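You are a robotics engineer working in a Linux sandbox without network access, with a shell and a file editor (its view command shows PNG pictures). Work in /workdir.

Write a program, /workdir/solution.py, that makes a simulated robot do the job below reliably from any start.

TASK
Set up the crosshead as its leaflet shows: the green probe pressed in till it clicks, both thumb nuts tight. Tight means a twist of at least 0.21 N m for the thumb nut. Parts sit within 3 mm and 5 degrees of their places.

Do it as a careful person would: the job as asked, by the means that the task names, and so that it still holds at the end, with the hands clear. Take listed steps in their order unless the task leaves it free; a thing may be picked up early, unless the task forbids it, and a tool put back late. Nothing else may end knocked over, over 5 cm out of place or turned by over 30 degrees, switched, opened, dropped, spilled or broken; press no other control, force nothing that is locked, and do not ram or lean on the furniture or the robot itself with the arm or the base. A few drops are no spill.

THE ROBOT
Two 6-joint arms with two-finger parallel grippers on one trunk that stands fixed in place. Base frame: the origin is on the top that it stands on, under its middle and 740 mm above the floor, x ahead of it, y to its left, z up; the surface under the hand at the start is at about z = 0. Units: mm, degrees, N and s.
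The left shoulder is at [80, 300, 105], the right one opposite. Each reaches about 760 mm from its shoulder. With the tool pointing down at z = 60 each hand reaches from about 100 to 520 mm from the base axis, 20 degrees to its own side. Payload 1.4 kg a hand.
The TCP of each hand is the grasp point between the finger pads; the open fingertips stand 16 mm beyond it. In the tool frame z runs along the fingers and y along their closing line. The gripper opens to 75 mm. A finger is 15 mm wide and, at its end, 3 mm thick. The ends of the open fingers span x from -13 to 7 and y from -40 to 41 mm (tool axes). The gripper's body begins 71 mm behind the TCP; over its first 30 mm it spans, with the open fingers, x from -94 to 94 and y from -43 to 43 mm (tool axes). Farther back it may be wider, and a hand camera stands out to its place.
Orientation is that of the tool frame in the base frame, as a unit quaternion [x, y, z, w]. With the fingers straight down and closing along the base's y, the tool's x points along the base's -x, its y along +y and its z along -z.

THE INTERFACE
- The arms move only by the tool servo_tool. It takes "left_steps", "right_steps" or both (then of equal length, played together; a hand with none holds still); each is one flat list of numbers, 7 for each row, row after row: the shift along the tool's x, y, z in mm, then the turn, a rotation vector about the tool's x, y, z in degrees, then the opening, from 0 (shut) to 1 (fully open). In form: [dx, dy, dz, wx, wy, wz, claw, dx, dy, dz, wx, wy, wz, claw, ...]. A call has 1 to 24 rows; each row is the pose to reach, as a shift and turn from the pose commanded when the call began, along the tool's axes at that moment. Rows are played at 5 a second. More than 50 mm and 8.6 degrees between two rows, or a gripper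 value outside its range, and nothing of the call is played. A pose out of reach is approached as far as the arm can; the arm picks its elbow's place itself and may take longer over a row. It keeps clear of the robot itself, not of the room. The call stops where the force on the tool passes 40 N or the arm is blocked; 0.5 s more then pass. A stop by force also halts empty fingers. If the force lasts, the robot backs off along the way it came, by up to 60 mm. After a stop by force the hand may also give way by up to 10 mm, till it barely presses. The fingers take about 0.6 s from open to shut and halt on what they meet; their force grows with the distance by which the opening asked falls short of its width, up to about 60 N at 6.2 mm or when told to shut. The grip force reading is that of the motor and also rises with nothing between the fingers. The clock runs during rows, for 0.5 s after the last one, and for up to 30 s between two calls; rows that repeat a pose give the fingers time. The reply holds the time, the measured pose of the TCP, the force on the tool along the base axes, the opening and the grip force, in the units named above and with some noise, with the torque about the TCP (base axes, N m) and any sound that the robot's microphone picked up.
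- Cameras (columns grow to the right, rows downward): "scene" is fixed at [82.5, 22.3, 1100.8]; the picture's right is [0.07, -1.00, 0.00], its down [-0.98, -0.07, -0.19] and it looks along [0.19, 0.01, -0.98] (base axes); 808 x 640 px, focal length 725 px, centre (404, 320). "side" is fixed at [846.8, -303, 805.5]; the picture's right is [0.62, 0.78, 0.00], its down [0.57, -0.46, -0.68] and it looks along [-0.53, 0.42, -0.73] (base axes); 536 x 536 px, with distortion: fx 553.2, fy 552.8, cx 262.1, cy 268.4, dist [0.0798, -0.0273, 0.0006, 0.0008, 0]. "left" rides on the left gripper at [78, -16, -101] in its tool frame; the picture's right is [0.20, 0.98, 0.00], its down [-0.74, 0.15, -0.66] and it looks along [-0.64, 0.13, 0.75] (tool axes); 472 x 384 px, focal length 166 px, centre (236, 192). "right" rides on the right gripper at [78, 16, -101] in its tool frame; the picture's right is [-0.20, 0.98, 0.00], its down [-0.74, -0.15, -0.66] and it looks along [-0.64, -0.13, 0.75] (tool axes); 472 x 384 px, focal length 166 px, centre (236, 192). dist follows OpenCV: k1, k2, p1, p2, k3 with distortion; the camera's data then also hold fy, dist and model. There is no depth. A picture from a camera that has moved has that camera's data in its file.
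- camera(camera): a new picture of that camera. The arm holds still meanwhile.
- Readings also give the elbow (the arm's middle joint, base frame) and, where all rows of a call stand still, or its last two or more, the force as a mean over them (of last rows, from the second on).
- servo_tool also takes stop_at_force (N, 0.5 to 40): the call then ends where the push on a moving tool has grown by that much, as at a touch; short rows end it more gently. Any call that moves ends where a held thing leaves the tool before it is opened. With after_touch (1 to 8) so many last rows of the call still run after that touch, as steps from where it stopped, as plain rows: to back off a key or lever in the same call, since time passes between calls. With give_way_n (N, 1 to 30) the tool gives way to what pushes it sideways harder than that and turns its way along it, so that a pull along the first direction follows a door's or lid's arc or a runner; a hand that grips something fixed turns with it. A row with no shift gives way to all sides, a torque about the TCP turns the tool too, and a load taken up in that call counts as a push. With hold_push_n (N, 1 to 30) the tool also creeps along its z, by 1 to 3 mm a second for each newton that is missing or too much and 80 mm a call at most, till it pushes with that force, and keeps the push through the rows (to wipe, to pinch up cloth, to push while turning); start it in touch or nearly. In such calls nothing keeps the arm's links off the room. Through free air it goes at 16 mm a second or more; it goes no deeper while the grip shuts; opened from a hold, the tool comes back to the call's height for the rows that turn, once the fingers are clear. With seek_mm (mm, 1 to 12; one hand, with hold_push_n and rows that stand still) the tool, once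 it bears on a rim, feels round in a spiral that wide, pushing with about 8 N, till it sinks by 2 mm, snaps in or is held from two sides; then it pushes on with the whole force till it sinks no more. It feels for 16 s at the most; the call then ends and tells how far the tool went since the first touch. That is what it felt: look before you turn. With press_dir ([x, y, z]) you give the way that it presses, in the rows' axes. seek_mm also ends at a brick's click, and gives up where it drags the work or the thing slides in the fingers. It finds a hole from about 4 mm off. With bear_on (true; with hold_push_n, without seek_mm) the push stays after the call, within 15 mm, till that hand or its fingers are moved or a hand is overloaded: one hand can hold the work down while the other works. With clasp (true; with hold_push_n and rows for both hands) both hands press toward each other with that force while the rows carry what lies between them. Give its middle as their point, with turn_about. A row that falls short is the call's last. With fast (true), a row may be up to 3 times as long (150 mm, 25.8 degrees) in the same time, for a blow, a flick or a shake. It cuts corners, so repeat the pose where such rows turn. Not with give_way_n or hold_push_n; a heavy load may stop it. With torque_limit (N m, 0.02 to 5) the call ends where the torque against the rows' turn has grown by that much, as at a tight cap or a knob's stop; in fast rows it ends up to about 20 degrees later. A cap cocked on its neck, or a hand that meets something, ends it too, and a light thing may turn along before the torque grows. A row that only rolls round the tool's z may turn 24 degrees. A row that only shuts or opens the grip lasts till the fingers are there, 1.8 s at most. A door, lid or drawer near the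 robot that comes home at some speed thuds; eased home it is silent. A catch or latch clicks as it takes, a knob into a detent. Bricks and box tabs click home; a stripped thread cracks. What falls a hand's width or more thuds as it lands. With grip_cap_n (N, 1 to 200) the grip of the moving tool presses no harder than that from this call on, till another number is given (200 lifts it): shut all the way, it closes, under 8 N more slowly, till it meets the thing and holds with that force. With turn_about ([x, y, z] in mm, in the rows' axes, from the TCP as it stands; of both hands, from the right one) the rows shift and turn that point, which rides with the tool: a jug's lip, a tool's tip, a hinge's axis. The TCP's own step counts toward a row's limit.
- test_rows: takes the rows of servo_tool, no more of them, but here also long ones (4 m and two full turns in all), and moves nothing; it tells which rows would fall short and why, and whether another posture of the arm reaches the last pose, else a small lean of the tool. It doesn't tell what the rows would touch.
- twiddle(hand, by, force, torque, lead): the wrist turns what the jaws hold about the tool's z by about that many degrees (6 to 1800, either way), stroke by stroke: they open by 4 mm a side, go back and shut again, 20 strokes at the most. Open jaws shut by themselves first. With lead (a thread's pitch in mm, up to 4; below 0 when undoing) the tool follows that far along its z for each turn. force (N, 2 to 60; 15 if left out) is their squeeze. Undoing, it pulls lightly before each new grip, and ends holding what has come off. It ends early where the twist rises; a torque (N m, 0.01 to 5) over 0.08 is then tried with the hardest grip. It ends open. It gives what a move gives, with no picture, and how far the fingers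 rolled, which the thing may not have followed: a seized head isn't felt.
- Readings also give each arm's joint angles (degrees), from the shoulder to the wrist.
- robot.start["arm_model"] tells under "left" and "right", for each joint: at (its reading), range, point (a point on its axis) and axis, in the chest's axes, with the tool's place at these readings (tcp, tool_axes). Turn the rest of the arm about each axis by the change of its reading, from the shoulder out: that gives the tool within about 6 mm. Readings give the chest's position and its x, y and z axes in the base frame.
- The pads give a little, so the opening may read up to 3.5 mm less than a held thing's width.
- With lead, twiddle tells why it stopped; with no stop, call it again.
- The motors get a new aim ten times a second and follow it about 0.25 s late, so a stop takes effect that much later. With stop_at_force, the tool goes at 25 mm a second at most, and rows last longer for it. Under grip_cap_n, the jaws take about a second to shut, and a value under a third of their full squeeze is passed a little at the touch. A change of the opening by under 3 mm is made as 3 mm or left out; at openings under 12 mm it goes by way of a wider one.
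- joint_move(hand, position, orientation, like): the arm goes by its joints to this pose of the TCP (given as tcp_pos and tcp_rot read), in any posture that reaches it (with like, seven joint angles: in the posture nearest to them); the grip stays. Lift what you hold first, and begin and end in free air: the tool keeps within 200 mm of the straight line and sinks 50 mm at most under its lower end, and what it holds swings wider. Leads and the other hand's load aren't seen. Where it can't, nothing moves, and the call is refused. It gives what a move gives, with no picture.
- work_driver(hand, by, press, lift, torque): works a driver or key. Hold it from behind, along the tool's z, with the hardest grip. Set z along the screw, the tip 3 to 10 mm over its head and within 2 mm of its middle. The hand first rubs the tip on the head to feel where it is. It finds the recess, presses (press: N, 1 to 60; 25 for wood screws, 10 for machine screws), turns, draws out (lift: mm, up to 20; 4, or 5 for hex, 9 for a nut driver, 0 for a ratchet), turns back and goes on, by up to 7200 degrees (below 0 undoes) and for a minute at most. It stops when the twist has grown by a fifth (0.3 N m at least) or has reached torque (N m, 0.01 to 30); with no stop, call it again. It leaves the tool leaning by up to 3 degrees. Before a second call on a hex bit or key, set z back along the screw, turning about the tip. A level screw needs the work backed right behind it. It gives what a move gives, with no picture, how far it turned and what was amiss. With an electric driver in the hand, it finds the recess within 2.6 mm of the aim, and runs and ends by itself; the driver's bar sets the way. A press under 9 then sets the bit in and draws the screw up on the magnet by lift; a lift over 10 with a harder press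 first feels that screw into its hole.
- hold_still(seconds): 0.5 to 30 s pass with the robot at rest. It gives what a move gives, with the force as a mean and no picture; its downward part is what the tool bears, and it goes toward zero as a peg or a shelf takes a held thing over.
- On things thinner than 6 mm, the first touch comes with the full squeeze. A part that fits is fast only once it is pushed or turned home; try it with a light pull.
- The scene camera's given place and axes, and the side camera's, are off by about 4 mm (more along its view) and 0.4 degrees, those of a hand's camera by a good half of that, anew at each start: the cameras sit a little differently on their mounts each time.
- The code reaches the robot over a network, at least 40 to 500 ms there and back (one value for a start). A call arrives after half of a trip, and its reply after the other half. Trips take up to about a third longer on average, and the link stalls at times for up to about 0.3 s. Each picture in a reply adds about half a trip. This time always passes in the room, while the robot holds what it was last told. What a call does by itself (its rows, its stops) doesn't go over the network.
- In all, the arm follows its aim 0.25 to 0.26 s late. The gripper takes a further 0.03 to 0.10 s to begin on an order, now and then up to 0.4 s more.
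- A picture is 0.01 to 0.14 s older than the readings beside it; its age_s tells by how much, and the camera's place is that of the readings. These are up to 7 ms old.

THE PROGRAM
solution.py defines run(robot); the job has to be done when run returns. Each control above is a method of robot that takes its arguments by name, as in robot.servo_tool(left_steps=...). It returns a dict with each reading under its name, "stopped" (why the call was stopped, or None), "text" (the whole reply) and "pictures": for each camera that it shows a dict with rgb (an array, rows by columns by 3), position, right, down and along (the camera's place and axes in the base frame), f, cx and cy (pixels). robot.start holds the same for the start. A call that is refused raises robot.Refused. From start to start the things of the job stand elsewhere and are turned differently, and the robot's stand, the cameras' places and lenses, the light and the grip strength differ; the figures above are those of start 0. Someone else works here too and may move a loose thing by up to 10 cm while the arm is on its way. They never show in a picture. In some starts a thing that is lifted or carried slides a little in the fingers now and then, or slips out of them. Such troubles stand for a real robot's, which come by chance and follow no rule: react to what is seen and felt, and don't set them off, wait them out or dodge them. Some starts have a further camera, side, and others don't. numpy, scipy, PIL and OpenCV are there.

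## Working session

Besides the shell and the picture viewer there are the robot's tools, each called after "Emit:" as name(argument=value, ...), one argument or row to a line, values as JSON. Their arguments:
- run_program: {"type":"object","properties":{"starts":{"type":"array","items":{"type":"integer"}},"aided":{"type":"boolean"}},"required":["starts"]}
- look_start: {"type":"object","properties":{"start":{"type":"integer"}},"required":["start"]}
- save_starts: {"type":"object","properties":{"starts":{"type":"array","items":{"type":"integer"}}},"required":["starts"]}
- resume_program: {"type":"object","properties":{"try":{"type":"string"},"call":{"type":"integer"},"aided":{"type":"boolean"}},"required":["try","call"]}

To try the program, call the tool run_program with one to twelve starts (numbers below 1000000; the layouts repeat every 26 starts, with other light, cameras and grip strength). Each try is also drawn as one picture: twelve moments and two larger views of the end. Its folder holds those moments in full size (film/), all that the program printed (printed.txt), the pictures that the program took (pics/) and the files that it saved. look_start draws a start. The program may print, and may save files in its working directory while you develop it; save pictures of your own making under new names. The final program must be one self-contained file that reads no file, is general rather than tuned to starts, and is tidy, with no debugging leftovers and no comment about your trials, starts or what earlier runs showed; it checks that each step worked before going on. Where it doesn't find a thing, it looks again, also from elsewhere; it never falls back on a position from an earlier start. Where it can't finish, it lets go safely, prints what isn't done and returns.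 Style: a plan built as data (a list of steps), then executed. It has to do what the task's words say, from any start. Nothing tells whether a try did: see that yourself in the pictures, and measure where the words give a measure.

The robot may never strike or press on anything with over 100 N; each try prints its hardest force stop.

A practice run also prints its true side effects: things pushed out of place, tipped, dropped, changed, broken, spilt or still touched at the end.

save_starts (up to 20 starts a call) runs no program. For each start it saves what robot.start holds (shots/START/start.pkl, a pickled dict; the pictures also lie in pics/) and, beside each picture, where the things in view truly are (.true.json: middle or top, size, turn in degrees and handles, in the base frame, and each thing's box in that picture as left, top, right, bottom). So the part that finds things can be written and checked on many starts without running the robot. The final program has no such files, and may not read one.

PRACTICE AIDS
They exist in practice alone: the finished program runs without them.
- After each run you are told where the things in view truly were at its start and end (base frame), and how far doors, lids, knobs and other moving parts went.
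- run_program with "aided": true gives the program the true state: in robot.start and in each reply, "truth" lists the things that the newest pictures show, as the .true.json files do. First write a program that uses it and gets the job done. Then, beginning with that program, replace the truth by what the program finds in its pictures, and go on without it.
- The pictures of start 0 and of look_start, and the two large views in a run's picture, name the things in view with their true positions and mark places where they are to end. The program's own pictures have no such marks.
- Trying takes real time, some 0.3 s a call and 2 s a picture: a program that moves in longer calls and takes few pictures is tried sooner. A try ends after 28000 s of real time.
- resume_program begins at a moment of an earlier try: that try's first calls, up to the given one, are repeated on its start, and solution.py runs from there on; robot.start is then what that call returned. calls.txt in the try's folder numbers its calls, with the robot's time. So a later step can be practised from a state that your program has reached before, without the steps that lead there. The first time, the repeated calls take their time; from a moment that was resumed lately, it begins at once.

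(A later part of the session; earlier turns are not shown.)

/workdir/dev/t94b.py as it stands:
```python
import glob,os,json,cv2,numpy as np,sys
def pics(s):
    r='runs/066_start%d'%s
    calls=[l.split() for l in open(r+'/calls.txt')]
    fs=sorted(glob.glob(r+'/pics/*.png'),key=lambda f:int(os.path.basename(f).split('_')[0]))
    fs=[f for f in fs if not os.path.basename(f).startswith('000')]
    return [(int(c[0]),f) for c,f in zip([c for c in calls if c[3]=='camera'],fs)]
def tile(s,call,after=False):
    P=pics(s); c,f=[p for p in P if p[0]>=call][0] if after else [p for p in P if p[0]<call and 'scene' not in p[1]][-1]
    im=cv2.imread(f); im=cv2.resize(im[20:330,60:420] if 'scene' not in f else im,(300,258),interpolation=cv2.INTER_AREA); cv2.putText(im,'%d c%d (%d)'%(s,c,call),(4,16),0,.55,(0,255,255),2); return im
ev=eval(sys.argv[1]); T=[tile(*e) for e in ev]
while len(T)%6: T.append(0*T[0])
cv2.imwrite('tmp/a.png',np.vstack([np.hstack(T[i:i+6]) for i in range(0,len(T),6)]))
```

Emit:
run_program(
  starts=[291,292,293,294,295,296,297,298,299,300,316,331],
)

```text
start 291: the program ran to its end; ended at 1375 s after 1024 calls; force stops 0; side effects: none; picture: runs/076_start291/film.png
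truly, at the start (base frame, mm): flow sleeve middle [579.0, 511.0, 20.0], turned 124.0 degrees; brass guider middle [398.0, 458.0, 22.0], turned -34.0 degrees; melt ring middle [483.0, 266.0, 8.0], turned 30.0 degrees; die carrier middle [399.0, 358.0, 11.0], turned 118.0 degrees; nosed die middle [511.0, 378.0, 13.0], turned -68.0 degrees; clamp plate middle [211.0, 345.0, 5.0], turned 138.0 degrees; thrust collar middle [159.0, 74.0, 5.0], turned -143.0 degrees; thrust collar middle [464.0, 182.0, 5.0], turned -147.0 degrees; cartridge heater middle [173.0, 161.0, 29.0], turned 29.0 degrees; cartridge heater middle [267.0, -211.0, 29.0], turned -126.0 degrees; cartridge heater middle [283.0, -120.0, 29.0], turned 137.0 degrees; cartridge heater middle [250.0, 91.0, 29.0], turned 158.0 degrees; thumb nut middle [149.0, -225.0, 7.0], turned 67.0 degrees; thumb nut middle [184.0, 225.0, 7.0], turned 139.0 degrees; heat probe middle [329.0, 18.0, 45.0], turned -135.0 degrees; copper paste tin middle [293.0, -357.0, 30.0], turned -97.0 degrees
truly, at the end (base frame, mm): flow sleeve middle [318.0, 212.0, 60.0], turned 179.0 degrees; melt ring middle [318.0, 212.0, 88.0], turned 99.0 degrees; die carrier middle [318.0, 212.0, 101.0], turned 173.0 degrees; nosed die middle [318.0, 211.0, 117.0], turned -28.0 degrees; clamp plate middle [318.0, 212.0, 126.0], turned -136.0 degrees; thrust collar middle [348.0, 241.0, 136.0], turned -82.0 degrees; thrust collar middle [288.0, 182.0, 135.0], turned -175.0 degrees; cartridge heater middle [262.0, 212.0, 61.0], turned -120.0 degrees; cartridge heater middle [318.0, 269.0, 61.0], turned 142.0 degrees; cartridge heater middle [375.0, 212.0, 61.0], turned -177.0 degrees; thumb nut middle [288.0, 182.0, 146.0], turned 58.0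 degrees; thumb nut middle [348.0, 242.0, 147.0], turned -122.0 degrees; heat probe middle [288.0, 242.0, 69.0], turned -128.0 degrees
The crosshead is set up.

start 292: the program ran to its end; ended at 1649 s after 983 calls; force stops 1, the hardest at 41 N; side effects: none; picture: runs/076_start292/film.png
truly, at the start (base frame, mm): flow sleeve middle [278.0, -59.0, 20.0], turned 22.0 degrees; brass guider middle [164.0, -105.0, 22.0], turned -130.0 degrees; melt ring middle [413.0, -1.0, 8.0], turned 141.0 degrees; die carrier middle [379.0, 172.0, 11.0], turned 48.0 degrees; nosed die middle [346.0, 58.0, 13.0], turned 62.0 degrees; clamp plate middle [259.0, -361.0, 5.0], turned 22.0 degrees; thrust collar middle [386.0, -341.0, 5.0], turned -93.0 degrees; thrust collar middle [497.0, -43.0, 5.0], turned -73.0 degrees; cartridge heater middle [462.0, -250.0, 29.0], turned -135.0 degrees; cartridge heater middle [487.0, -122.0, 29.0], turned -105.0 degrees; cartridge heater middle [660.0, -359.0, 29.0], turned -143.0 degrees; cartridge heater middle [386.0, -406.0, 29.0], turned 83.0 degrees; thumb nut middle [759.0, -179.0, 7.0], turned -142.0 degrees; thumb nut middle [719.0, -416.0, 7.0], turned 29.0 degrees; heat probe middle [548.0, -166.0, 45.0], turned -45.0 degrees; tooling clipboard middle [244.0, 392.0, 6.0], turned -38.0 degrees
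truly, at the end (base frame, mm): flow sleeve middle [353.0, -177.0, 60.0], turned -73.0 degrees; brass guider middle [353.0, -177.0, 90.0], turned 126.0 degrees; melt ring middle [353.0, -176.0, 88.0], turned 77.0 degrees; die carrier middle [352.0, -177.0, 101.0], turned 13.0 degrees; nosed die middle [353.0, -177.0, 117.0], turned -2.0 degrees; clamp plate middle [353.0, -177.0, 126.0], turned -46.0 degrees; thrust collar middle [325.0, -147.0, 136.0], turned -58.0 degrees; thrust collar middle [383.0, -207.0, 135.0], turned -79.0 degrees; cartridge heater middle [410.0, -177.0, 61.0], turned -130.0 degrees; cartridge heater middle [297.0, -176.0, 61.0], turned -50.0 degrees; cartridge heater middle [354.0, -233.0, 61.0], turned -89.0 degrees; cartridge heater middle [354.0, -120.0, 61.0], turned 170.0 degrees; thumb nut middle [383.0, -207.0, 146.0], turned 104.0 degrees; thumb nut middle [324.0, -147.0, 148.0], turned -155.0 degrees; heat probe middle [324.0, -206.0, 69.0], turned -21.0 degrees
The crosshead is set up.

start 293: the program ran to its end; ended at 1244 s after 888 calls; force stops 0; side effects: none; picture: runs/076_start293/film.png
truly, at the start (base frame, mm): flow sleeve middle [627.0, 348.0, 20.0], turned -162.0 degrees; brass guider middle [431.0, 316.0, 22.0], turned 95.0 degrees; melt ring middle [197.0, 339.0, 8.0], turned -84.0 degrees; die carrier middle [519.0, 297.0, 11.0], turned -89.0 degrees; nosed die middle [340.0, 417.0, 13.0], turned 49.0 degrees; clamp plate middle [81.0, 128.0, 5.0], turned -119.0 degrees; thrust collar middle [264.0, -136.0, 5.0], turned 80.0 degrees; thrust collar middle [251.0, 89.0, 5.0], turned -32.0 degrees; cartridge heater middle [142.0, 23.0, 29.0], turned 156.0 degrees; cartridge heater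 middle [319.0, -97.0, 29.0], turned -22.0 degrees; cartridge heater middle [304.0, -196.0, 29.0], turned 97.0 degrees; cartridge heater middle [469.0, 111.0, 29.0], turned -125.0 degrees; thumb nut middle [419.0, 95.0, 7.0], turned -112.0 degrees; thumb nut middle [128.0, -81.0, 7.0], turned -95.0 degrees; heat probe middle [329.0, 18.0, 45.0], turned -135.0 degrees; copper paste tin middle [293.0, -357.0, 30.0], turned -97.0 degrees
truly, at the end (base frame, mm): flow sleeve middle [318.0, 212.0, 60.0], turned -139.0 degrees; brass guider middle [318.0, 212.0, 90.0], turned 140.0 degrees; melt ring middle [319.0, 212.0, 88.0], turned -99.0 degrees; die carrier middle [318.0, 212.0, 101.0], turned -64.0 degrees; nosed die middle [318.0, 212.0, 117.0], turned 53.0 degrees; clamp plate middle [319.0, 212.0, 126.0], turned 44.0 degrees; thrust collar middle [289.0, 183.0, 135.0], turned 115.0 degrees; thrust collar middle [348.0, 241.0, 136.0], turned 4.0 degrees; cartridge heater middle [375.0, 212.0, 61.0], turned -150.0 degrees; cartridge heater middle [319.0, 155.0, 61.0], turned 34.0 degrees; cartridge heater middle [262.0, 212.0, 61.0], turned 103.0 degrees; cartridge heater middle [318.0, 268.0, 61.0], turned -170.0 degrees; thumb nut middle [288.0, 182.0, 147.0], turned 90.0 degrees; thumb nut middle [348.0, 242.0, 147.0], turned 72.0 degrees; heat probe middle [288.0, 242.0, 69.0], turned -129.0 degrees
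The crosshead is set up.

start 294: the program ran to its end; ended at 1456 s after 960 calls; force stops 0; side effects: none; picture: runs/076_start294/film.png
truly, at the start (base frame, mm): flow sleeve middle [248.0, 555.0, 20.0], turned -74.0 degrees; brass guider middle [210.0, 346.0, 22.0], turned 109.0 degrees; melt ring middle [292.0, 425.0, 8.0], turned -56.0 degrees; die carrier middle [429.0, 377.0, 11.0], turned -83.0 degrees; nosed die middle [511.0, 430.0, 13.0], turned -15.0 degrees; clamp plate middle [298.0, -120.0, 5.0], turned -110.0 degrees; thrust collar middle [357.0, 89.0, 5.0], turned 27.0 degrees; thrust collar middle [166.0, 280.0, 5.0], turned 177.0 degrees; cartridge heater middle [535.0, 190.0, 29.0], turned 136.0 degrees; cartridge heater middle [400.0, 105.0, 29.0], turned 62.0 degrees; cartridge heater middle [291.0, 100.0, 29.0], turned -96.0 degrees; cartridge heater middle [248.0, 60.0, 29.0], turned -34.0 degrees; thumb nut middle [310.0, 352.0, 7.0], turned -62.0 degrees; thumb nut middle [448.0, 156.0, 7.0], turned -103.0 degrees; heat probe middle [470.0, 95.0, 45.0], turned -90.0 degrees; crosshead leaflet middle [664.0, 197.0, 133.0], turned -89.0 degrees
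truly, at the end (base frame, mm): flow sleeve middle [325.0, 225.0, 60.0], turned 146.0 degrees; brass guider middle [325.0, 225.0, 90.0], turned -31.0 degrees; melt ring middle [324.0, 226.0, 88.0], turned -164.0 degrees; die carrier middle [325.0, 226.0, 101.0], turned -164.0 degrees; nosed die middle [325.0, 226.0, 117.0], turned -97.0 degrees; clamp plate middle [325.0, 225.0, 126.0], turned -91.0 degrees; thrust collar middle [326.0, 267.0, 135.0], turned -2.0 degrees; thrust collar middle [325.0, 183.0, 135.0], turned -151.0 degrees; cartridge heater middle [285.0, 185.0, 61.0], turned 146.0 degrees; cartridge heater middle [285.0, 265.0, 61.0], turned 89.0 degrees; cartridge heater middle [365.0, 185.0, 61.0], turned -75.0 degrees; cartridge heater middle [365.0, 265.0, 61.0], turned 35.0 degrees; thumb nut middle [325.0, 267.0, 147.0], turned -65.0 degrees; thumb nut middle [325.0, 183.0, 146.0], turned 58.0 degrees; heat probe middle [283.0, 225.0, 69.0], turned -61.0 degrees
The crosshead is set up.

start 295: the program ran to its end; ended at 1500 s after 1057 calls; force stops 0; side effects: none; picture: runs/076_start295/film.png
truly, at the start (base frame, mm): flow sleeve middle [300.0, 284.0, 20.0], turned 17.0 degrees; brass guider middle [165.0, 278.0, 22.0], turned -13.0 degrees; melt ring middle [487.0, 237.0, 8.0], turned -67.0 degrees; die carrier middle [187.0, 367.0, 11.0], turned 101.0 degrees; nosed die middle [332.0, 460.0, 13.0], turned -120.0 degrees; clamp plate middle [293.0, -29.0, 5.0], turned 166.0 degrees; thrust collar middle [414.0, -272.0, 5.0], turned -7.0 degrees; thrust collar middle [580.0, -61.0, 5.0], turned -75.0 degrees; cartridge heater middle [443.0, 98.0, 29.0], turned 3.0 degrees; cartridge heater middle [571.0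, -160.0, 29.0], turned -6.0 degrees; cartridge heater middle [575.0, -112.0, 29.0], turned 162.0 degrees; cartridge heater middle [528.0, 51.0, 29.0], turned -7.0 degrees; thumb nut middle [468.0, 142.0, 7.0], turned -64.0 degrees; thumb nut middle [135.0, -41.0, 7.0], turned -26.0 degrees; heat probe middle [470.0, -5.0, 45.0], turned -90.0 degrees; crosshead leaflet middle [664.0, 184.0, 133.0], turned -93.0 degrees
truly, at the end (base frame, mm): flow sleeve middle [325.0, 125.0, 60.0], turned -91.0 degrees; brass guider middle [325.0, 125.0, 90.0], turned -127.0 degrees; melt ring middle [325.0, 125.0, 88.0], turned -137.0 degrees; die carrier middle [324.0, 126.0, 101.0], turned 10.0 degrees; nosed die middle [324.0, 126.0, 117.0], turned 151.0 degrees; clamp plate middle [325.0, 125.0, 126.0], turned 89.0 degrees; thrust collar middle [326.0, 167.0, 136.0], turned 6.0 degrees; thrust collar middle [324.0, 82.0, 135.0], turned -114.0 degrees; cartridge heater middle [365.0, 165.0, 61.0], turned 55.0 degrees; cartridge heater middle [285.0, 165.0, 61.0], turned -36.0 degrees; cartridge heater middle [285.0, 85.0, 61.0], turned 169.0 degrees; cartridge heater middle [365.0, 85.0, 61.0], turned 74.0 degrees; thumb nut middle [325.0, 83.0, 146.0], turned 111.0 degrees; thumb nut middle [325.0, 167.0, 147.0], turned 72.0 degrees; heat probe middle [283.0, 125.0, 69.0], turned -48.0 degrees
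The crosshead is set up.

start 296: the program ran to its end; ended at 1086 s after 849 calls; force stops 0; side effects: none; picture: runs/076_start296/film.png
truly, at the start (base frame, mm): flow sleeve middle [211.0, -85.0, 20.0], turned 60.0 degrees; brass guider middle [178.0, -151.0, 22.0], turned -55.0 degrees; melt ring middle [480.0, -138.0, 8.0], turned -139.0 degrees; die carrier middle [285.0, 33.0, 11.0], turned -80.0 degrees; nosed die middle [397.0, 39.0, 13.0], turned -82.0 degrees; clamp plate middle [258.0, -359.0, 5.0], turned 162.0 degrees; thrust collar middle [495.0, -261.0, 5.0], turned 57.0 degrees; thrust collar middle [471.0, -25.0, 5.0], turned -8.0 degrees; cartridge heater middle [366.0, -9.0, 29.0], turned 171.0 degrees; cartridge heater middle [322.0, -76.0, 29.0], turned 55.0 degrees; cartridge heater middle [578.0, -463.0, 29.0], turned 1.0 degrees; cartridge heater middle [666.0, -409.0, 29.0], turned 172.0 degrees; thumb nut middle [556.0, -86.0, 7.0], turned -24.0 degrees; thumb nut middle [453.0, -451.0, 7.0], turned 124.0 degrees; heat probe middle [548.0, -166.0, 45.0], turned -45.0 degrees; tooling clipboard middle [244.0, 392.0, 6.0], turned -38.0 degrees
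truly, at the end (base frame, mm): flow sleeve middle [354.0, -177.0, 60.0], turned -35.0 degrees; brass guider middle [354.0, -177.0, 90.0], turned -120.0 degrees; melt ring middle [353.0, -177.0, 88.0], turned -164.0 degrees; die carrier middle [354.0, -176.0, 101.0], turned -156.0 degrees; nosed die middle [354.0, -176.0, 117.0], turned -136.0 degrees; clamp plate middle [354.0, -176.0, 126.0], turned -45.0 degrees; thrust collar middle [324.0, -147.0, 136.0], turned 63.0 degrees; cartridge heater middle [354.0, -120.0, 61.0], turned 116.0 degrees; cartridge heater middle [410.0, -177.0, 61.0], turned -60.0 degrees; cartridge heater middle [297.0, -177.0, 61.0], turned 54.0 degrees; cartridge heater middle [354.0, -233.0, 61.0], turned -133.0 degrees; thumb nut middle [383.0, -207.0, 146.0], turned -175.0 degrees; thumb nut middle [324.0, -147.0, 147.0], turned -37.0 degrees; heat probe middle [324.0, -207.0, 69.0], turned -11.0 degrees
The crosshead is set up.

start 297: the program ran to its end; ended at 1130 s after 882 calls; force stops 0; side effects: none; picture: runs/076_start297/film.png
truly, at the start (base frame, mm): flow sleeve middle [391.0, 186.0, 20.0], turned 139.0 degrees; brass guider middle [474.0, 91.0, 22.0], turned -105.0 degrees; melt ring middle [419.0, 15.0, 8.0], turned -139.0 degrees; die carrier middle [320.0, 53.0, 11.0], turned 53.0 degrees; nosed die middle [161.0, 125.0, 13.0], turned 88.0 degrees; clamp plate middle [307.0, -335.0, 5.0], turned -29.0 degrees; thrust collar middle [144.0, -106.0, 5.0], turned -18.0 degrees; thrust collar middle [619.0, -392.0, 5.0], turned 127.0 degrees; cartridge heater middle [314.0, -441.0, 29.0], turned 56.0 degrees; cartridge heater middle [542.0, -325.0, 29.0], turned -92.0 degrees; cartridge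 heater middle [196.0, -165.0, 29.0], turned 82.0 degrees; cartridge heater middle [408.0, -400.0, 29.0], turned 142.0 degrees; thumb nut middle [509.0, -254.0, 7.0], turned -163.0 degrees; thumb nut middle [259.0, -442.0, 7.0], turned 95.0 degrees; heat probe middle [470.0, -305.0, 45.0], turned -90.0 degrees; tooling clipboard middle [650.0, 305.0, 6.0], turned -83.0 degrees
truly, at the end (base frame, mm): flow sleeve middle [325.0, -175.0, 60.0], turned 179.0 degrees; brass guider middle [324.0, -175.0, 90.0], turned -14.0 degrees; melt ring middle [324.0, -175.0, 88.0], turned -99.0 degrees; die carrier middle [325.0, -175.0, 101.0], turned 72.0 degrees; nosed die middle [325.0, -175.0, 117.0], turned 76.0 degrees; clamp plate middle [326.0, -175.0, 126.0], turned 90.0 degrees; thrust collar middle [326.0, -133.0, 136.0], turned -51.0 degrees; thrust collar middle [324.0, -217.0, 135.0], turned 89.0 degrees; cartridge heater middle [365.0, -135.0, 61.0], turned 106.0 degrees; cartridge heater middle [285.0, -215.0, 61.0], turned -83.0 degrees; cartridge heater middle [365.0, -215.0, 61.0], turned 32.0 degrees; cartridge heater middle [285.0, -135.0, 61.0], turned 152.0 degrees; thumb nut middle [325.0, -217.0, 146.0], turned 15.0 degrees; thumb nut middle [325.0, -133.0, 147.0], turned -59.0 degrees; heat probe middle [283.0, -175.0, 69.0], turned -90.0 degrees
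The crosshead is set up.

start 298: the program ran to its end; ended at 1185 s after 911 calls; force stops 0; side effects: none; picture: runs/076_start298/film.png
truly, at the start (base frame, mm): flow sleeve middle [473.0, 325.0, 20.0], turned 110.0 degrees; brass guider middle [154.0, 217.0, 22.0], turned -103.0 degrees; melt ring middle [199.0, 312.0, 8.0], turned -151.0 degrees; die carrier middle [462.0, 522.0, 11.0], turned 112.0 degrees; nosed die middle [258.0, 406.0, 13.0], turned 127.0 degrees; clamp plate middle [451.0, 214.0, 5.0], turned -90.0 degrees; thrust collar middle [219.0, 33.0, 5.0], turned 138.0 degrees; thrust collar middle [289.0, -110.0, 5.0], turned -133.0 degrees; cartridge heater middle [359.0, 13.0, 29.0], turned -159.0 degrees; cartridge heater middle [222.0, 129.0, 29.0], turned 144.0 degrees; cartridge heater middle [454.0, -137.0, 29.0], turned -154.0 degrees; cartridge heater middle [395.0, 52.0, 29.0], turned 2.0 degrees; thumb nut middle [534.0, 243.0, 7.0], turned 169.0 degrees; thumb nut middle [547.0, 115.0, 7.0], turned -16.0 degrees; heat probe middle [470.0, 95.0, 45.0], turned -90.0 degrees; crosshead leaflet middle [679.0, 225.0, 133.0], turned -90.0 degrees
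truly, at the end (base frame, mm): flow sleeve middle [325.0, 225.0, 60.0], turned 3.0 degrees; brass guider middle [325.0, 225.0, 90.0], turned 178.0 degrees; melt ring middle [325.0, 225.0, 88.0], turned 29.0 degrees; die carrier middle [325.0, 225.0, 101.0], turned 12.0 degrees; nosed die middle [325.0, 225.0, 117.0], turned 27.0 degrees; clamp plate middle [325.0, 226.0, 126.0], turned -90.0 degrees; thrust collar middle [326.0, 267.0, 136.0], turned -178.0 degrees; thrust collar middle [325.0, 183.0, 135.0], turned -88.0 degrees; cartridge heater middle [365.0, 185.0, 61.0], turned -139.0 degrees; cartridge heater middle [365.0, 265.0, 61.0], turned -156.0 degrees; cartridge heater middle [285.0, 185.0, 61.0], turned -133.0 degrees; cartridge heater middle [285.0, 265.0, 61.0], turned -7.0 degrees; thumb nut middle [325.0, 267.0, 147.0], turned -57.0 degrees; thumb nut middle [325.0, 183.0, 146.0], turned 161.0 degrees; heat probe middle [283.0, 225.0, 69.0], turned -74.0 degrees
The crosshead is set up.

start 299: the program ran to its end; ended at 1450 s after 1052 calls; force stops 0; side effects: none; picture: runs/076_start299/film.png
truly, at the start (base frame, mm): flow sleeve middle [233.0, -155.0, 20.0], turned -114.0 degrees; brass guider middle [132.0, 81.0, 22.0], turned 146.0 degrees; melt ring middle [140.0, -20.0, 8.0], turned 116.0 degrees; die carrier middle [213.0, 194.0, 11.0], turned 178.0 degrees; nosed die middle [205.0, 120.0, 13.0], turned -56.0 degrees; clamp plate middle [667.0, 35.0, 5.0], turned -7.0 degrees; thrust collar middle [359.0, -112.0, 5.0], turned 93.0 degrees; thrust collar middle [376.0, 148.0, 5.0], turned 19.0 degrees; cartridge heater middle [491.0, -47.0, 29.0], turned 109.0 degrees; cartridge heater middle [288.0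, 247.0, 29.0], turned -133.0 degrees; cartridge heater middle [661.0, 284.0, 29.0], turned -143.0 degrees; cartridge heater middle [784.0, 238.0, 29.0], turned -40.0 degrees; thumb nut middle [463.0, -155.0, 7.0], turned -62.0 degrees; thumb nut middle [466.0, -93.0, 7.0], turned -150.0 degrees; heat probe middle [505.0, 170.0, 45.0], turned 0.0 degrees; crosshead leaflet middle [409.0, 381.0, 133.0], turned 1.0 degrees
truly, at the end (base frame, mm): flow sleeve middle [375.0, 25.0, 60.0], turned -74.0 degrees; brass guider middle [375.0, 25.0, 90.0], turned 175.0 degrees; melt ring middle [374.0, 26.0, 88.0], turned -175.0 degrees; die carrier middle [374.0, 26.0, 101.0], turned 168.0 degrees; nosed die middle [375.0, 26.0, 117.0], turned -37.0 degrees; clamp plate middle [376.0, 26.0, 126.0], turned 0.0 degrees; thrust collar middle [332.0, 25.0, 136.0], turned 115.0 degrees; thrust collar middle [417.0, 26.0, 135.0], turned 69.0 degrees; cartridge heater middle [335.0, -15.0, 61.0], turned 158.0 degrees; cartridge heater middle [335.0, 65.0, 61.0], turned 138.0 degrees; cartridge heater middle [415.0, 65.0, 61.0], turned 127.0 degrees; cartridge heater middle [415.0, -15.0, 61.0], turned -115.0 degrees; thumb nut middle [333.0, 25.0, 148.0], turned 142.0 degrees; thumb nut middle [417.0, 25.0, 146.0], turned 72.0 degrees; heat probe middle [375.0, -17.0, 69.0], turned -71.0 degrees
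The crosshead is set up.

start 300: the program ran to its end; ended at 1716 s after 1003 calls; force stops 0; side effects: none; picture: runs/076_start300/film.png
truly, at the start (base frame, mm): flow sleeve middle [295.0, -17.0, 20.0], turned 119.0 degrees; brass guider middle [432.0, -279.0, 22.0], turned 151.0 degrees; melt ring middle [415.0, -56.0, 8.0], turned 131.0 degrees; die carrier middle [175.0, -89.0, 11.0], turned 118.0 degrees; nosed die middle [275.0, 85.0, 13.0], turned -7.0 degrees; clamp plate middle [188.0, -228.0, 5.0], turned -141.0 degrees; thrust collar middle [462.0, -423.0, 5.0], turned 121.0 degrees; thrust collar middle [559.0, -103.0, 5.0], turned 36.0 degrees; cartridge heater middle [482.0, -263.0, 29.0], turned 32.0 degrees; cartridge heater middle [350.0, -311.0, 29.0], turned -4.0 degrees; cartridge heater middle [567.0, -364.0, 29.0], turned 95.0 degrees; cartridge heater middle [765.0, -161.0, 29.0], turned 108.0 degrees; thumb nut middle [463.0, -107.0, 7.0], turned 41.0 degrees; thumb nut middle [616.0, -143.0, 7.0], turned -91.0 degrees; heat probe middle [548.0, -166.0, 45.0], turned -45.0 degrees; tooling clipboard middle [244.0, 392.0, 6.0], turned -38.0 degrees
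truly, at the end (base frame, mm): flow sleeve middle [354.0, -177.0, 60.0], turned 24.0 degrees; brass guider middle [353.0, -177.0, 90.0], turned 97.0 degrees; melt ring middle [353.0, -177.0, 88.0], turned 14.0 degrees; die carrier middle [353.0, -177.0, 101.0], turned 33.0 degrees; nosed die middle [353.0, -177.0, 117.0], turned -84.0 degrees; clamp plate middle [353.0, -177.0, 126.0], turned -46.0 degrees; thrust collar middle [325.0, -147.0, 136.0], turned 164.0 degrees; thrust collar middle [383.0, -207.0, 135.0], turned -19.0 degrees; cartridge heater middle [410.0, -177.0, 61.0], turned 56.0 degrees; cartridge heater middle [354.0, -120.0, 61.0], turned 61.0 degrees; cartridge heater middle [297.0, -177.0, 61.0], turned 140.0 degrees; cartridge heater middle [353.0, -234.0, 61.0], turned -134.0 degrees; thumb nut middle [383.0, -207.0, 147.0], turned -95.0 degrees; thumb nut middle [324.0, -147.0, 147.0], turned -19.0 degrees; heat probe middle [324.0, -207.0, 69.0], turned -10.0 degrees
The crosshead is set up.

start 316: the program ran to its end; ended at 1083 s after 848 calls; force stops 0; side effects: none; picture: runs/076_start316/film.png
truly, at the start (base frame, mm): flow sleeve middle [173.0, -169.0, 20.0], turned 45.0 degrees; brass guider middle [466.0, 116.0, 22.0], turned -100.0 degrees; melt ring middle [464.0, -92.0, 8.0], turned 154.0 degrees; die carrier middle [248.0, 129.0, 11.0], turned -57.0 degrees; nosed die middle [139.0, -50.0, 13.0], turned 78.0 degrees; clamp plate middle [488.0, -562.0, 5.0], turned -147.0 degrees; thrust collar middle [361.0, -53.0, 5.0], turned 89.0 degrees; thrust collar middle [313.0, -321.0, 5.0], turned -44.0 degrees; cartridge heater middle [170.0, -255.0, 29.0], turned -1.0 degrees; cartridge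 heater middle [353.0, -353.0, 29.0], turned 2.0 degrees; cartridge heater middle [542.0, -228.0, 29.0], turned -32.0 degrees; cartridge heater middle [261.0, -372.0, 29.0], turned 33.0 degrees; thumb nut middle [480.0, -208.0, 7.0], turned 173.0 degrees; thumb nut middle [524.0, -364.0, 7.0], turned 151.0 degrees; heat probe middle [470.0, -305.0, 45.0], turned -90.0 degrees; tooling clipboard middle [650.0, 305.0, 6.0], turned -83.0 degrees
truly, at the end (base frame, mm): flow sleeve middle [325.0, -175.0, 60.0], turned 95.0 degrees; brass guider middle [324.0, -175.0, 90.0], turned -145.0 degrees; melt ring middle [324.0, -174.0, 88.0], turned -156.0 degrees; die carrier middle [324.0, -175.0, 101.0], turned -57.0 degrees; nosed die middle [325.0, -175.0, 117.0], turned 78.0 degrees; clamp plate middle [325.0, -175.0, 126.0], turned -91.0 degrees; thrust collar middle [325.0, -217.0, 135.0], turned 80.0 degrees; thrust collar middle [326.0, -133.0, 136.0], turned -4.0 degrees; cartridge heater middle [285.0, -215.0, 61.0], turned -83.0 degrees; cartridge heater middle [365.0, -135.0, 61.0], turned 32.0 degrees; cartridge heater middle [285.0, -135.0, 61.0], turned -53.0 degrees; cartridge heater middle [365.0, -215.0, 61.0], turned 32.0 degrees; thumb nut middle [325.0, -217.0, 146.0], turned 0.0 degrees; thumb nut middle [325.0, -133.0, 148.0], turned 3.0 degrees; heat probe middle [283.0, -175.0, 69.0], turned -90.0 degrees
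The crosshead is set up.

start 331: the program ran to its end; ended at 1427 s after 954 calls; force stops 0; side effects: none; picture: runs/076_start331/film.png
truly, at the start (base frame, mm): flow sleeve middle [277.0, 608.0, 20.0], turned 95.0 degrees; brass guider middle [441.0, 282.0, 22.0], turned -78.0 degrees; melt ring middle [414.0, 410.0, 8.0], turned 46.0 degrees; die carrier middle [184.0, 351.0, 11.0], turned -156.0 degrees; nosed die middle [431.0, 495.0, 13.0], turned -80.0 degrees; clamp plate middle [318.0, 23.0, 5.0], turned 21.0 degrees; thrust collar middle [327.0, -120.0, 5.0], turned 97.0 degrees; thrust collar middle [480.0, 209.0, 5.0], turned 140.0 degrees; cartridge heater middle [499.0, -130.0, 29.0], turned -94.0 degrees; cartridge heater middle [408.0, 67.0, 29.0], turned -56.0 degrees; cartridge heater middle [226.0, 19.0, 29.0], turned 116.0 degrees; cartridge heater middle [439.0, 194.0, 29.0], turned 98.0 degrees; thumb nut middle [682.0, 22.0, 7.0], turned -31.0 degrees; thumb nut middle [565.0, -14.0, 7.0], turned -114.0 degrees; heat probe middle [470.0, 95.0, 45.0], turned -90.0 degrees; crosshead leaflet middle [653.0, 283.0, 133.0], turned -93.0 degrees
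truly, at the end (base frame, mm): flow sleeve middle [325.0, 225.0, 60.0], turned -55.0 degrees; brass guider middle [325.0, 225.0, 90.0], turned 172.0 degrees; melt ring middle [325.0, 225.0, 88.0], turned -55.0 degrees; die carrier middle [325.0, 226.0, 101.0], turned -117.0 degrees; nosed die middle [325.0, 225.0, 117.0], turned -170.0 degrees; clamp plate middle [326.0, 225.0, 126.0], turned -91.0 degrees; thrust collar middle [326.0, 267.0, 136.0], turned 146.0 degrees; thrust collar middle [325.0, 183.0, 135.0], turned 81.0 degrees; cartridge heater middle [285.0, 185.0, 61.0], turned -75.0 degrees; cartridge heater middle [285.0, 265.0, 61.0], turned -17.0 degrees; cartridge heater middle [365.0, 265.0, 61.0], turned -165.0 degrees; cartridge heater middle [365.0, 185.0, 61.0], turned 109.0 degrees; thumb nut middle [325.0, 183.0, 147.0], turned -160.0 degrees; thumb nut middle [325.0, 267.0, 147.0], turned 50.0 degrees; heat probe middle [283.0, 225.0, 69.0], turned -62.0 degrees
The crosshead is set up.
```

```bash
cd /workdir; cmp solution.py final_076.py && echo same; cmp solution.py runs/076_start291/solution.py && echo same_as_run; for s in 291 292 293 294 295 296 297 298 299 300 316 331; do echo "$s: $(cat runs/076_start$s/printed.txt | tr '\n' ' ') scene pics: $(ls runs/076_start$s/pics/*_scene.png | wc -l) joint_move: $(grep -c joint_move runs/076_start$s/calls.txt)"; done; ls runs/076_start291/film; cat dev/t93b.py
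```

```text
same
same_as_run
291: The crosshead is set up.  scene pics: 8 joint_move: 5
292: The crosshead is set up.  scene pics: 9 joint_move: 1
293: The crosshead is set up.  scene pics: 3 joint_move: 0
294: The crosshead is set up.  scene pics: 4 joint_move: 1
295: The crosshead is set up.  scene pics: 5 joint_move: 4
296: The crosshead is set up.  scene pics: 3 joint_move: 0
297: The crosshead is set up.  scene pics: 3 joint_move: 3
298: The crosshead is set up.  scene pics: 4 joint_move: 0
299: The crosshead is set up.  scene pics: 5 joint_move: 1
300: The crosshead is set up.  scene pics: 4 joint_move: 0
316: The crosshead is set up.  scene pics: 3 joint_move: 0
331: The crosshead is set up.  scene pics: 9 joint_move: 2
00_0s.png
01_47s.png
02_100s.png
03_144s.png
04_225s.png
05_358s.png
06_553s.png
07_666s.png
08_821s.png
09_915s.png
10_1131s.png
11_1375s.png
import glob,os,json,cv2,numpy as np,re
tiles=[]
for r in sorted(glob.glob('runs/066_start2*')):
    calls=[l.split() for l in open(r+'/calls.txt')]
    fs=sorted(glob.glob(r+'/pics/*.png'),key=lambda f:int(os.path.basename(f).split('_')[0]))
    fs=[f for f in fs if not os.path.basename(f).startswith('000')]
    cams=[c for c in calls if c[3]=='camera']
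    ok=len(cams)==len(fs)
    jm=[(int(c[0]),float(c[1])) for c in calls if c[3]=='joint_move']
    sc=[(int(c[0]),float(c[1])) for c,f in zip(cams,fs) if 'scene' in f]
    print(r[-3:],ok,len(cams),len(fs),'joint_moves',jm,'scene',sc[2:])
```

View /workdir/runs/076_start291/film.png

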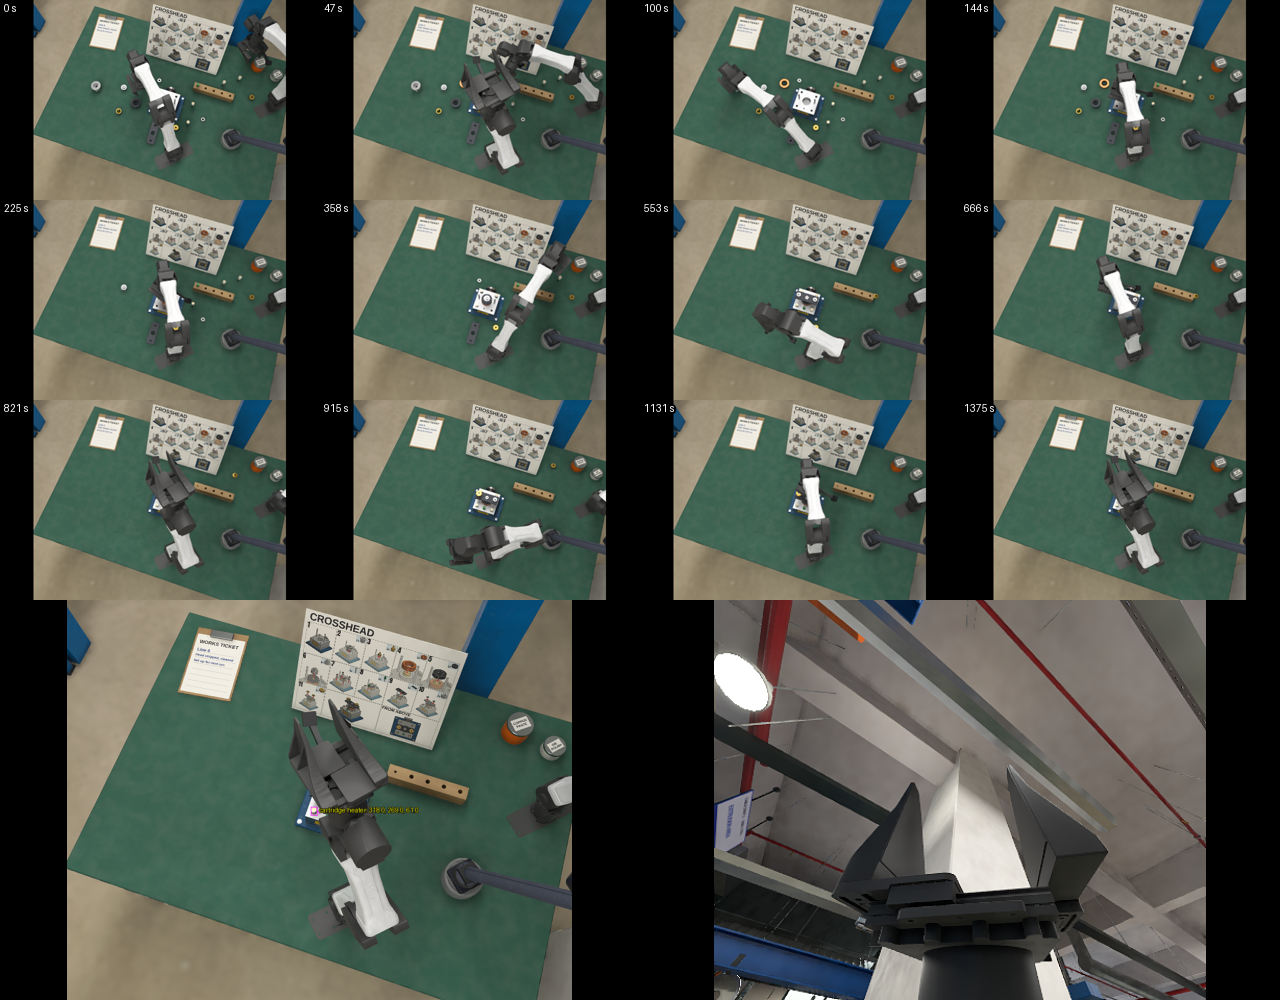

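View /workdir/runs/076_start296/film.png

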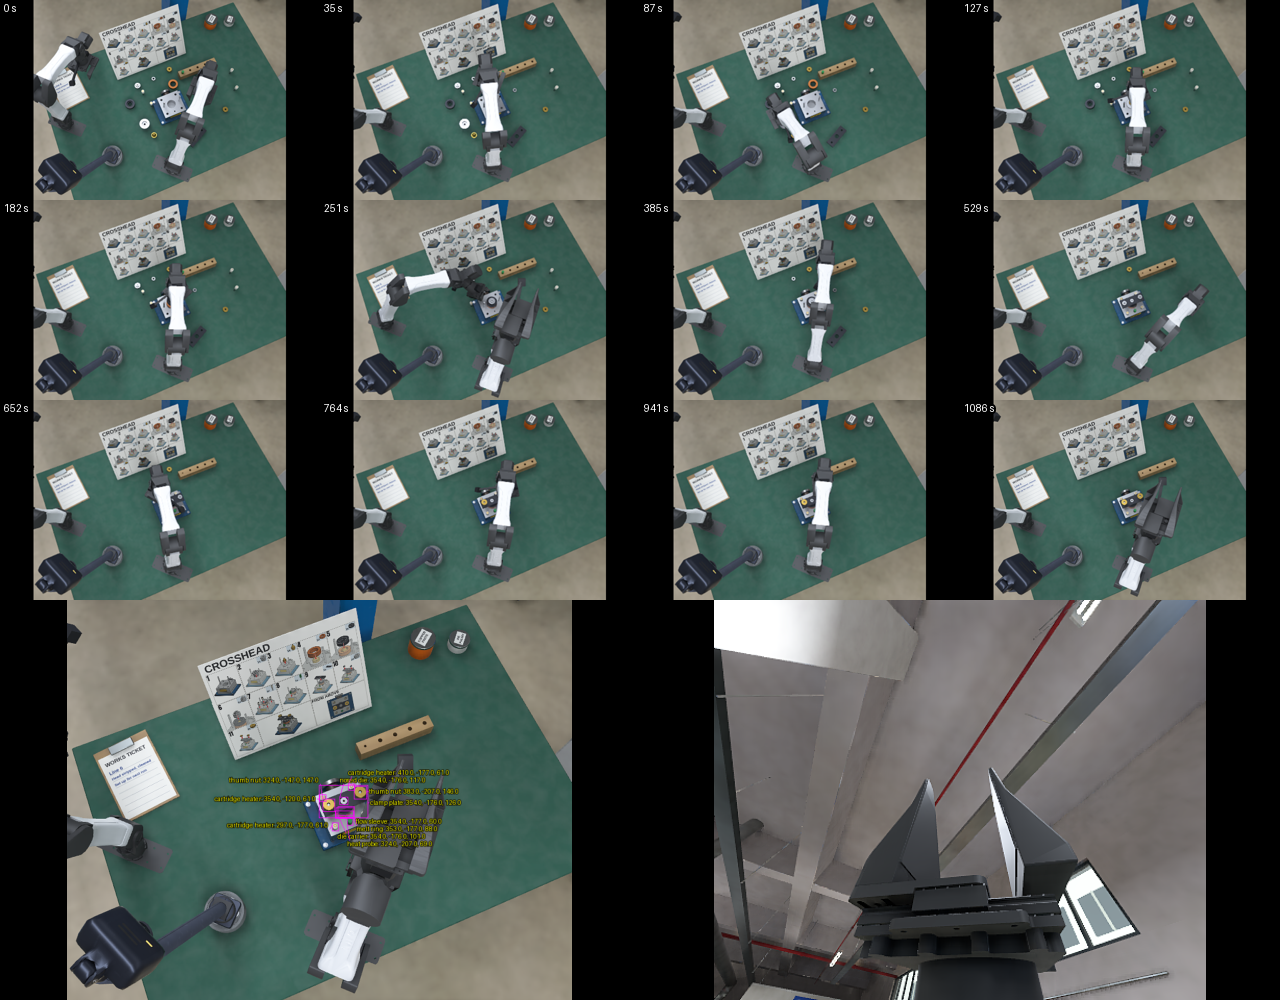

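```bash
cd /workdir; sed -i 's/066_start2\*/076_start*/' dev/t93b.py; sed -i 's/066_start/076_start/' dev/t94b.py; python dev/t93b.py
cat > dev/t102.py <<'EOF'
import glob,os,cv2,numpy as np,sys
def pics(s):
    r='runs/076_start%d'%s
    calls=[l.split() for l in open(r+'/calls.txt')]
    fs=sorted(glob.glob(r+'/pics/*.png'),key=lambda f:int(os.path.basename(f).split('_')[0]))
    fs=[f for f in fs if not os.path.basename(f).startswith('000')]
    return [(int(c[0]),float(c[1]),f) for c,f in zip([c for c in calls if c[3]=='camera'],fs)]
T=[]
for s,t0,t1,step in eval(sys.argv[1]):
    for c,t,f in [p for p in pics(s) if t0<=p[1]<=t1][::step]:
        im=cv2.imread(f); im=cv2.resize(im[20:330,60:420] if 'scene' not in f and 'side' not in f else im,(250,215),interpolation=cv2.INTER_AREA)
        cv2.putText(im,'%d c%d t%d'%(s,c,t),(4,16),0,.5,(0,255,255),2); T.append(im)
while len(T)%7: T.append(0*T[0])
cv2.imwrite(sys.argv[2],np.vstack([np.hstack(T[i:i+7]) for i in range(0,len(T),7)]))
EOF
python dev/t102.py "[(291,135,200,2),(291,1100,1375,1),(296,470,530,2),(296,900,1086,1)]" tmp/a.png
```

```text
291 True 169 169 joint_moves [(429, 547.5), (432, 555.8), (594, 817.7), (605, 850.0), (635, 881.8)] scene [(7, 21.1), (434, 560.8), (437, 569.6), (597, 826.5), (653, 914.9)]
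292 True 149 149 joint_moves [(648, 1213.0)] scene [(539, 812.2), (555, 889.7), (571, 955.4), (587, 1021.3), (602, 1085.3), (619, 1153.0)]
293 True 137 137 joint_moves [] scene []
294 True 137 137 joint_moves [(359, 579.3)] scene [(7, 23.7)]
295 True 165 165 joint_moves [(45, 99.2), (47, 103.7), (158, 262.9), (160, 266.7)] scene [(49, 109.0), (162, 272.0)]
296 True 132 132 joint_moves [] scene []
297 True 136 136 joint_moves [(27, 62.6), (59, 109.9), (89, 149.5)] scene []
298 True 144 144 joint_moves [] scene [(46, 95.7)]
299 True 157 157 joint_moves [(45, 90.0)] scene [(49, 102.4), (95, 179.9)]
300 True 141 141 joint_moves [] scene [(434, 713.8)]
316 True 139 139 joint_moves [] scene []
331 True 160 160 joint_moves [(460, 694.0), (463, 701.9)] scene [(7, 24.1), (11, 39.4), (130, 231.3), (133, 241.2), (137, 258.0), (465, 707.1)]
```

View /workdir/tmp/a.png

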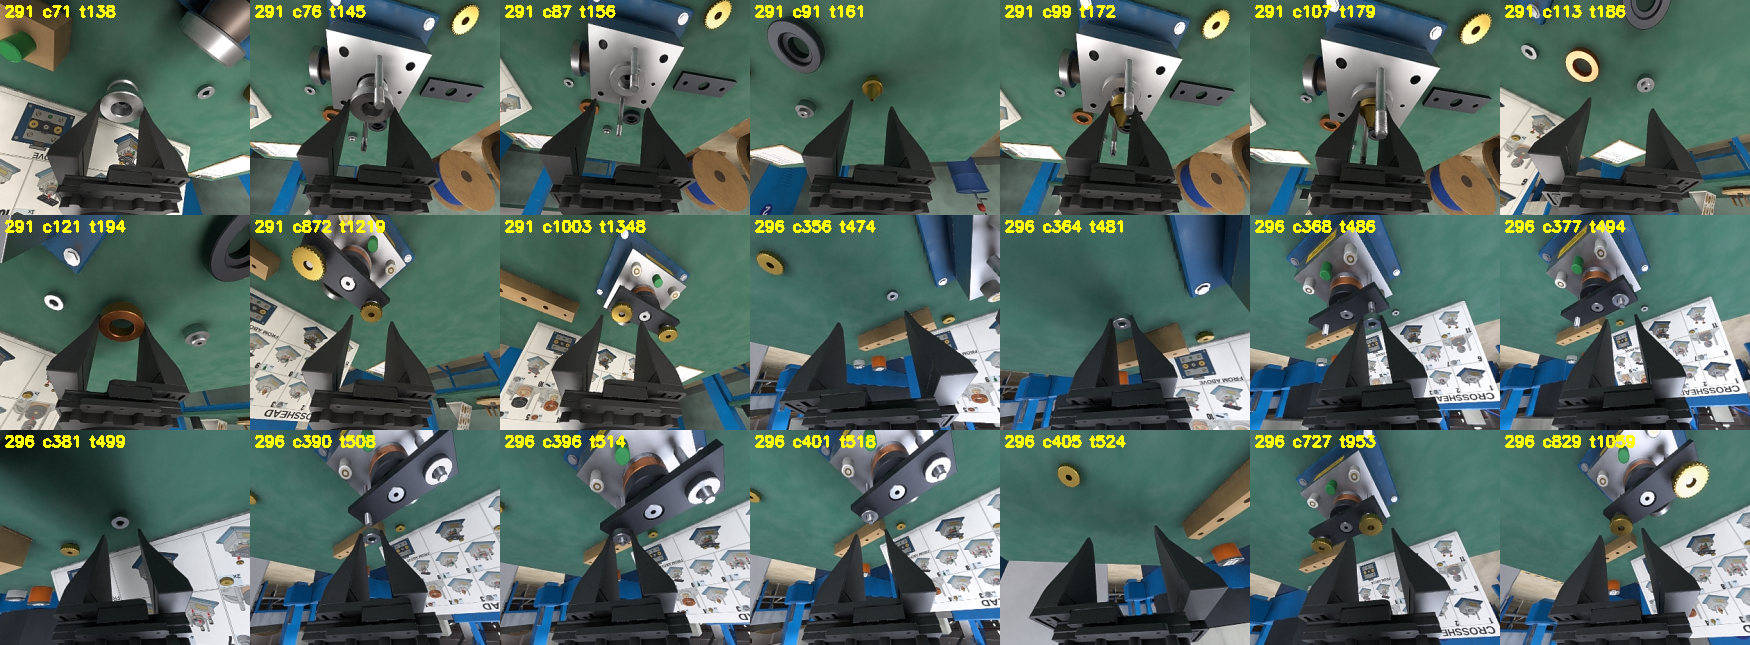

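```bash
cd /workdir; python dev/t102.py "[(291,520,600,1),(291,790,935,1)]" tmp/b.png; python dev/t102.py "[(292,1160,1240,1),(294,555,590,1),(295,250,285,1),(331,675,730,1),(331,215,232,1),(299,165,181,1)]" tmp/c.png
python - <<'EOF'
import cv2,glob,numpy as np
a=cv2.imread('/workdir/runs/076_start291/film/09_915s.png'); h,w=a.shape[:2]; print(a.shape)
c=a[int(.38*h):int(.66*h),int(.42*w):int(.66*w)]
cv2.imwrite('/workdir/tmp/d.png',cv2.resize(c,None,fx=4,fy=4,interpolation=cv2.INTER_CUBIC))
T=[]
for r in sorted(glob.glob('/workdir/runs/076_start*')):
    f=sorted(glob.glob(r+'/film/*.png')); a,b=cv2.imread(f[0]),cv2.imread(f[-1])
    g=lambda x:cv2.cvtColor(x,cv2.COLOR_BGR2GRAY)
    im=cv2.resize(np.dstack([g(b),g(b),g(a)]),(450,356),interpolation=cv2.INTER_AREA); cv2.putText(im,r[-3:],(4,20),0,.7,(0,255,255),2); T.append(im)
cv2.imwrite('/workdir/tmp/e.png',np.vstack([np.hstack(T[i:i+4]) for i in range(0,12,4)]))
EOF
```

```text
(400, 640, 3)
```

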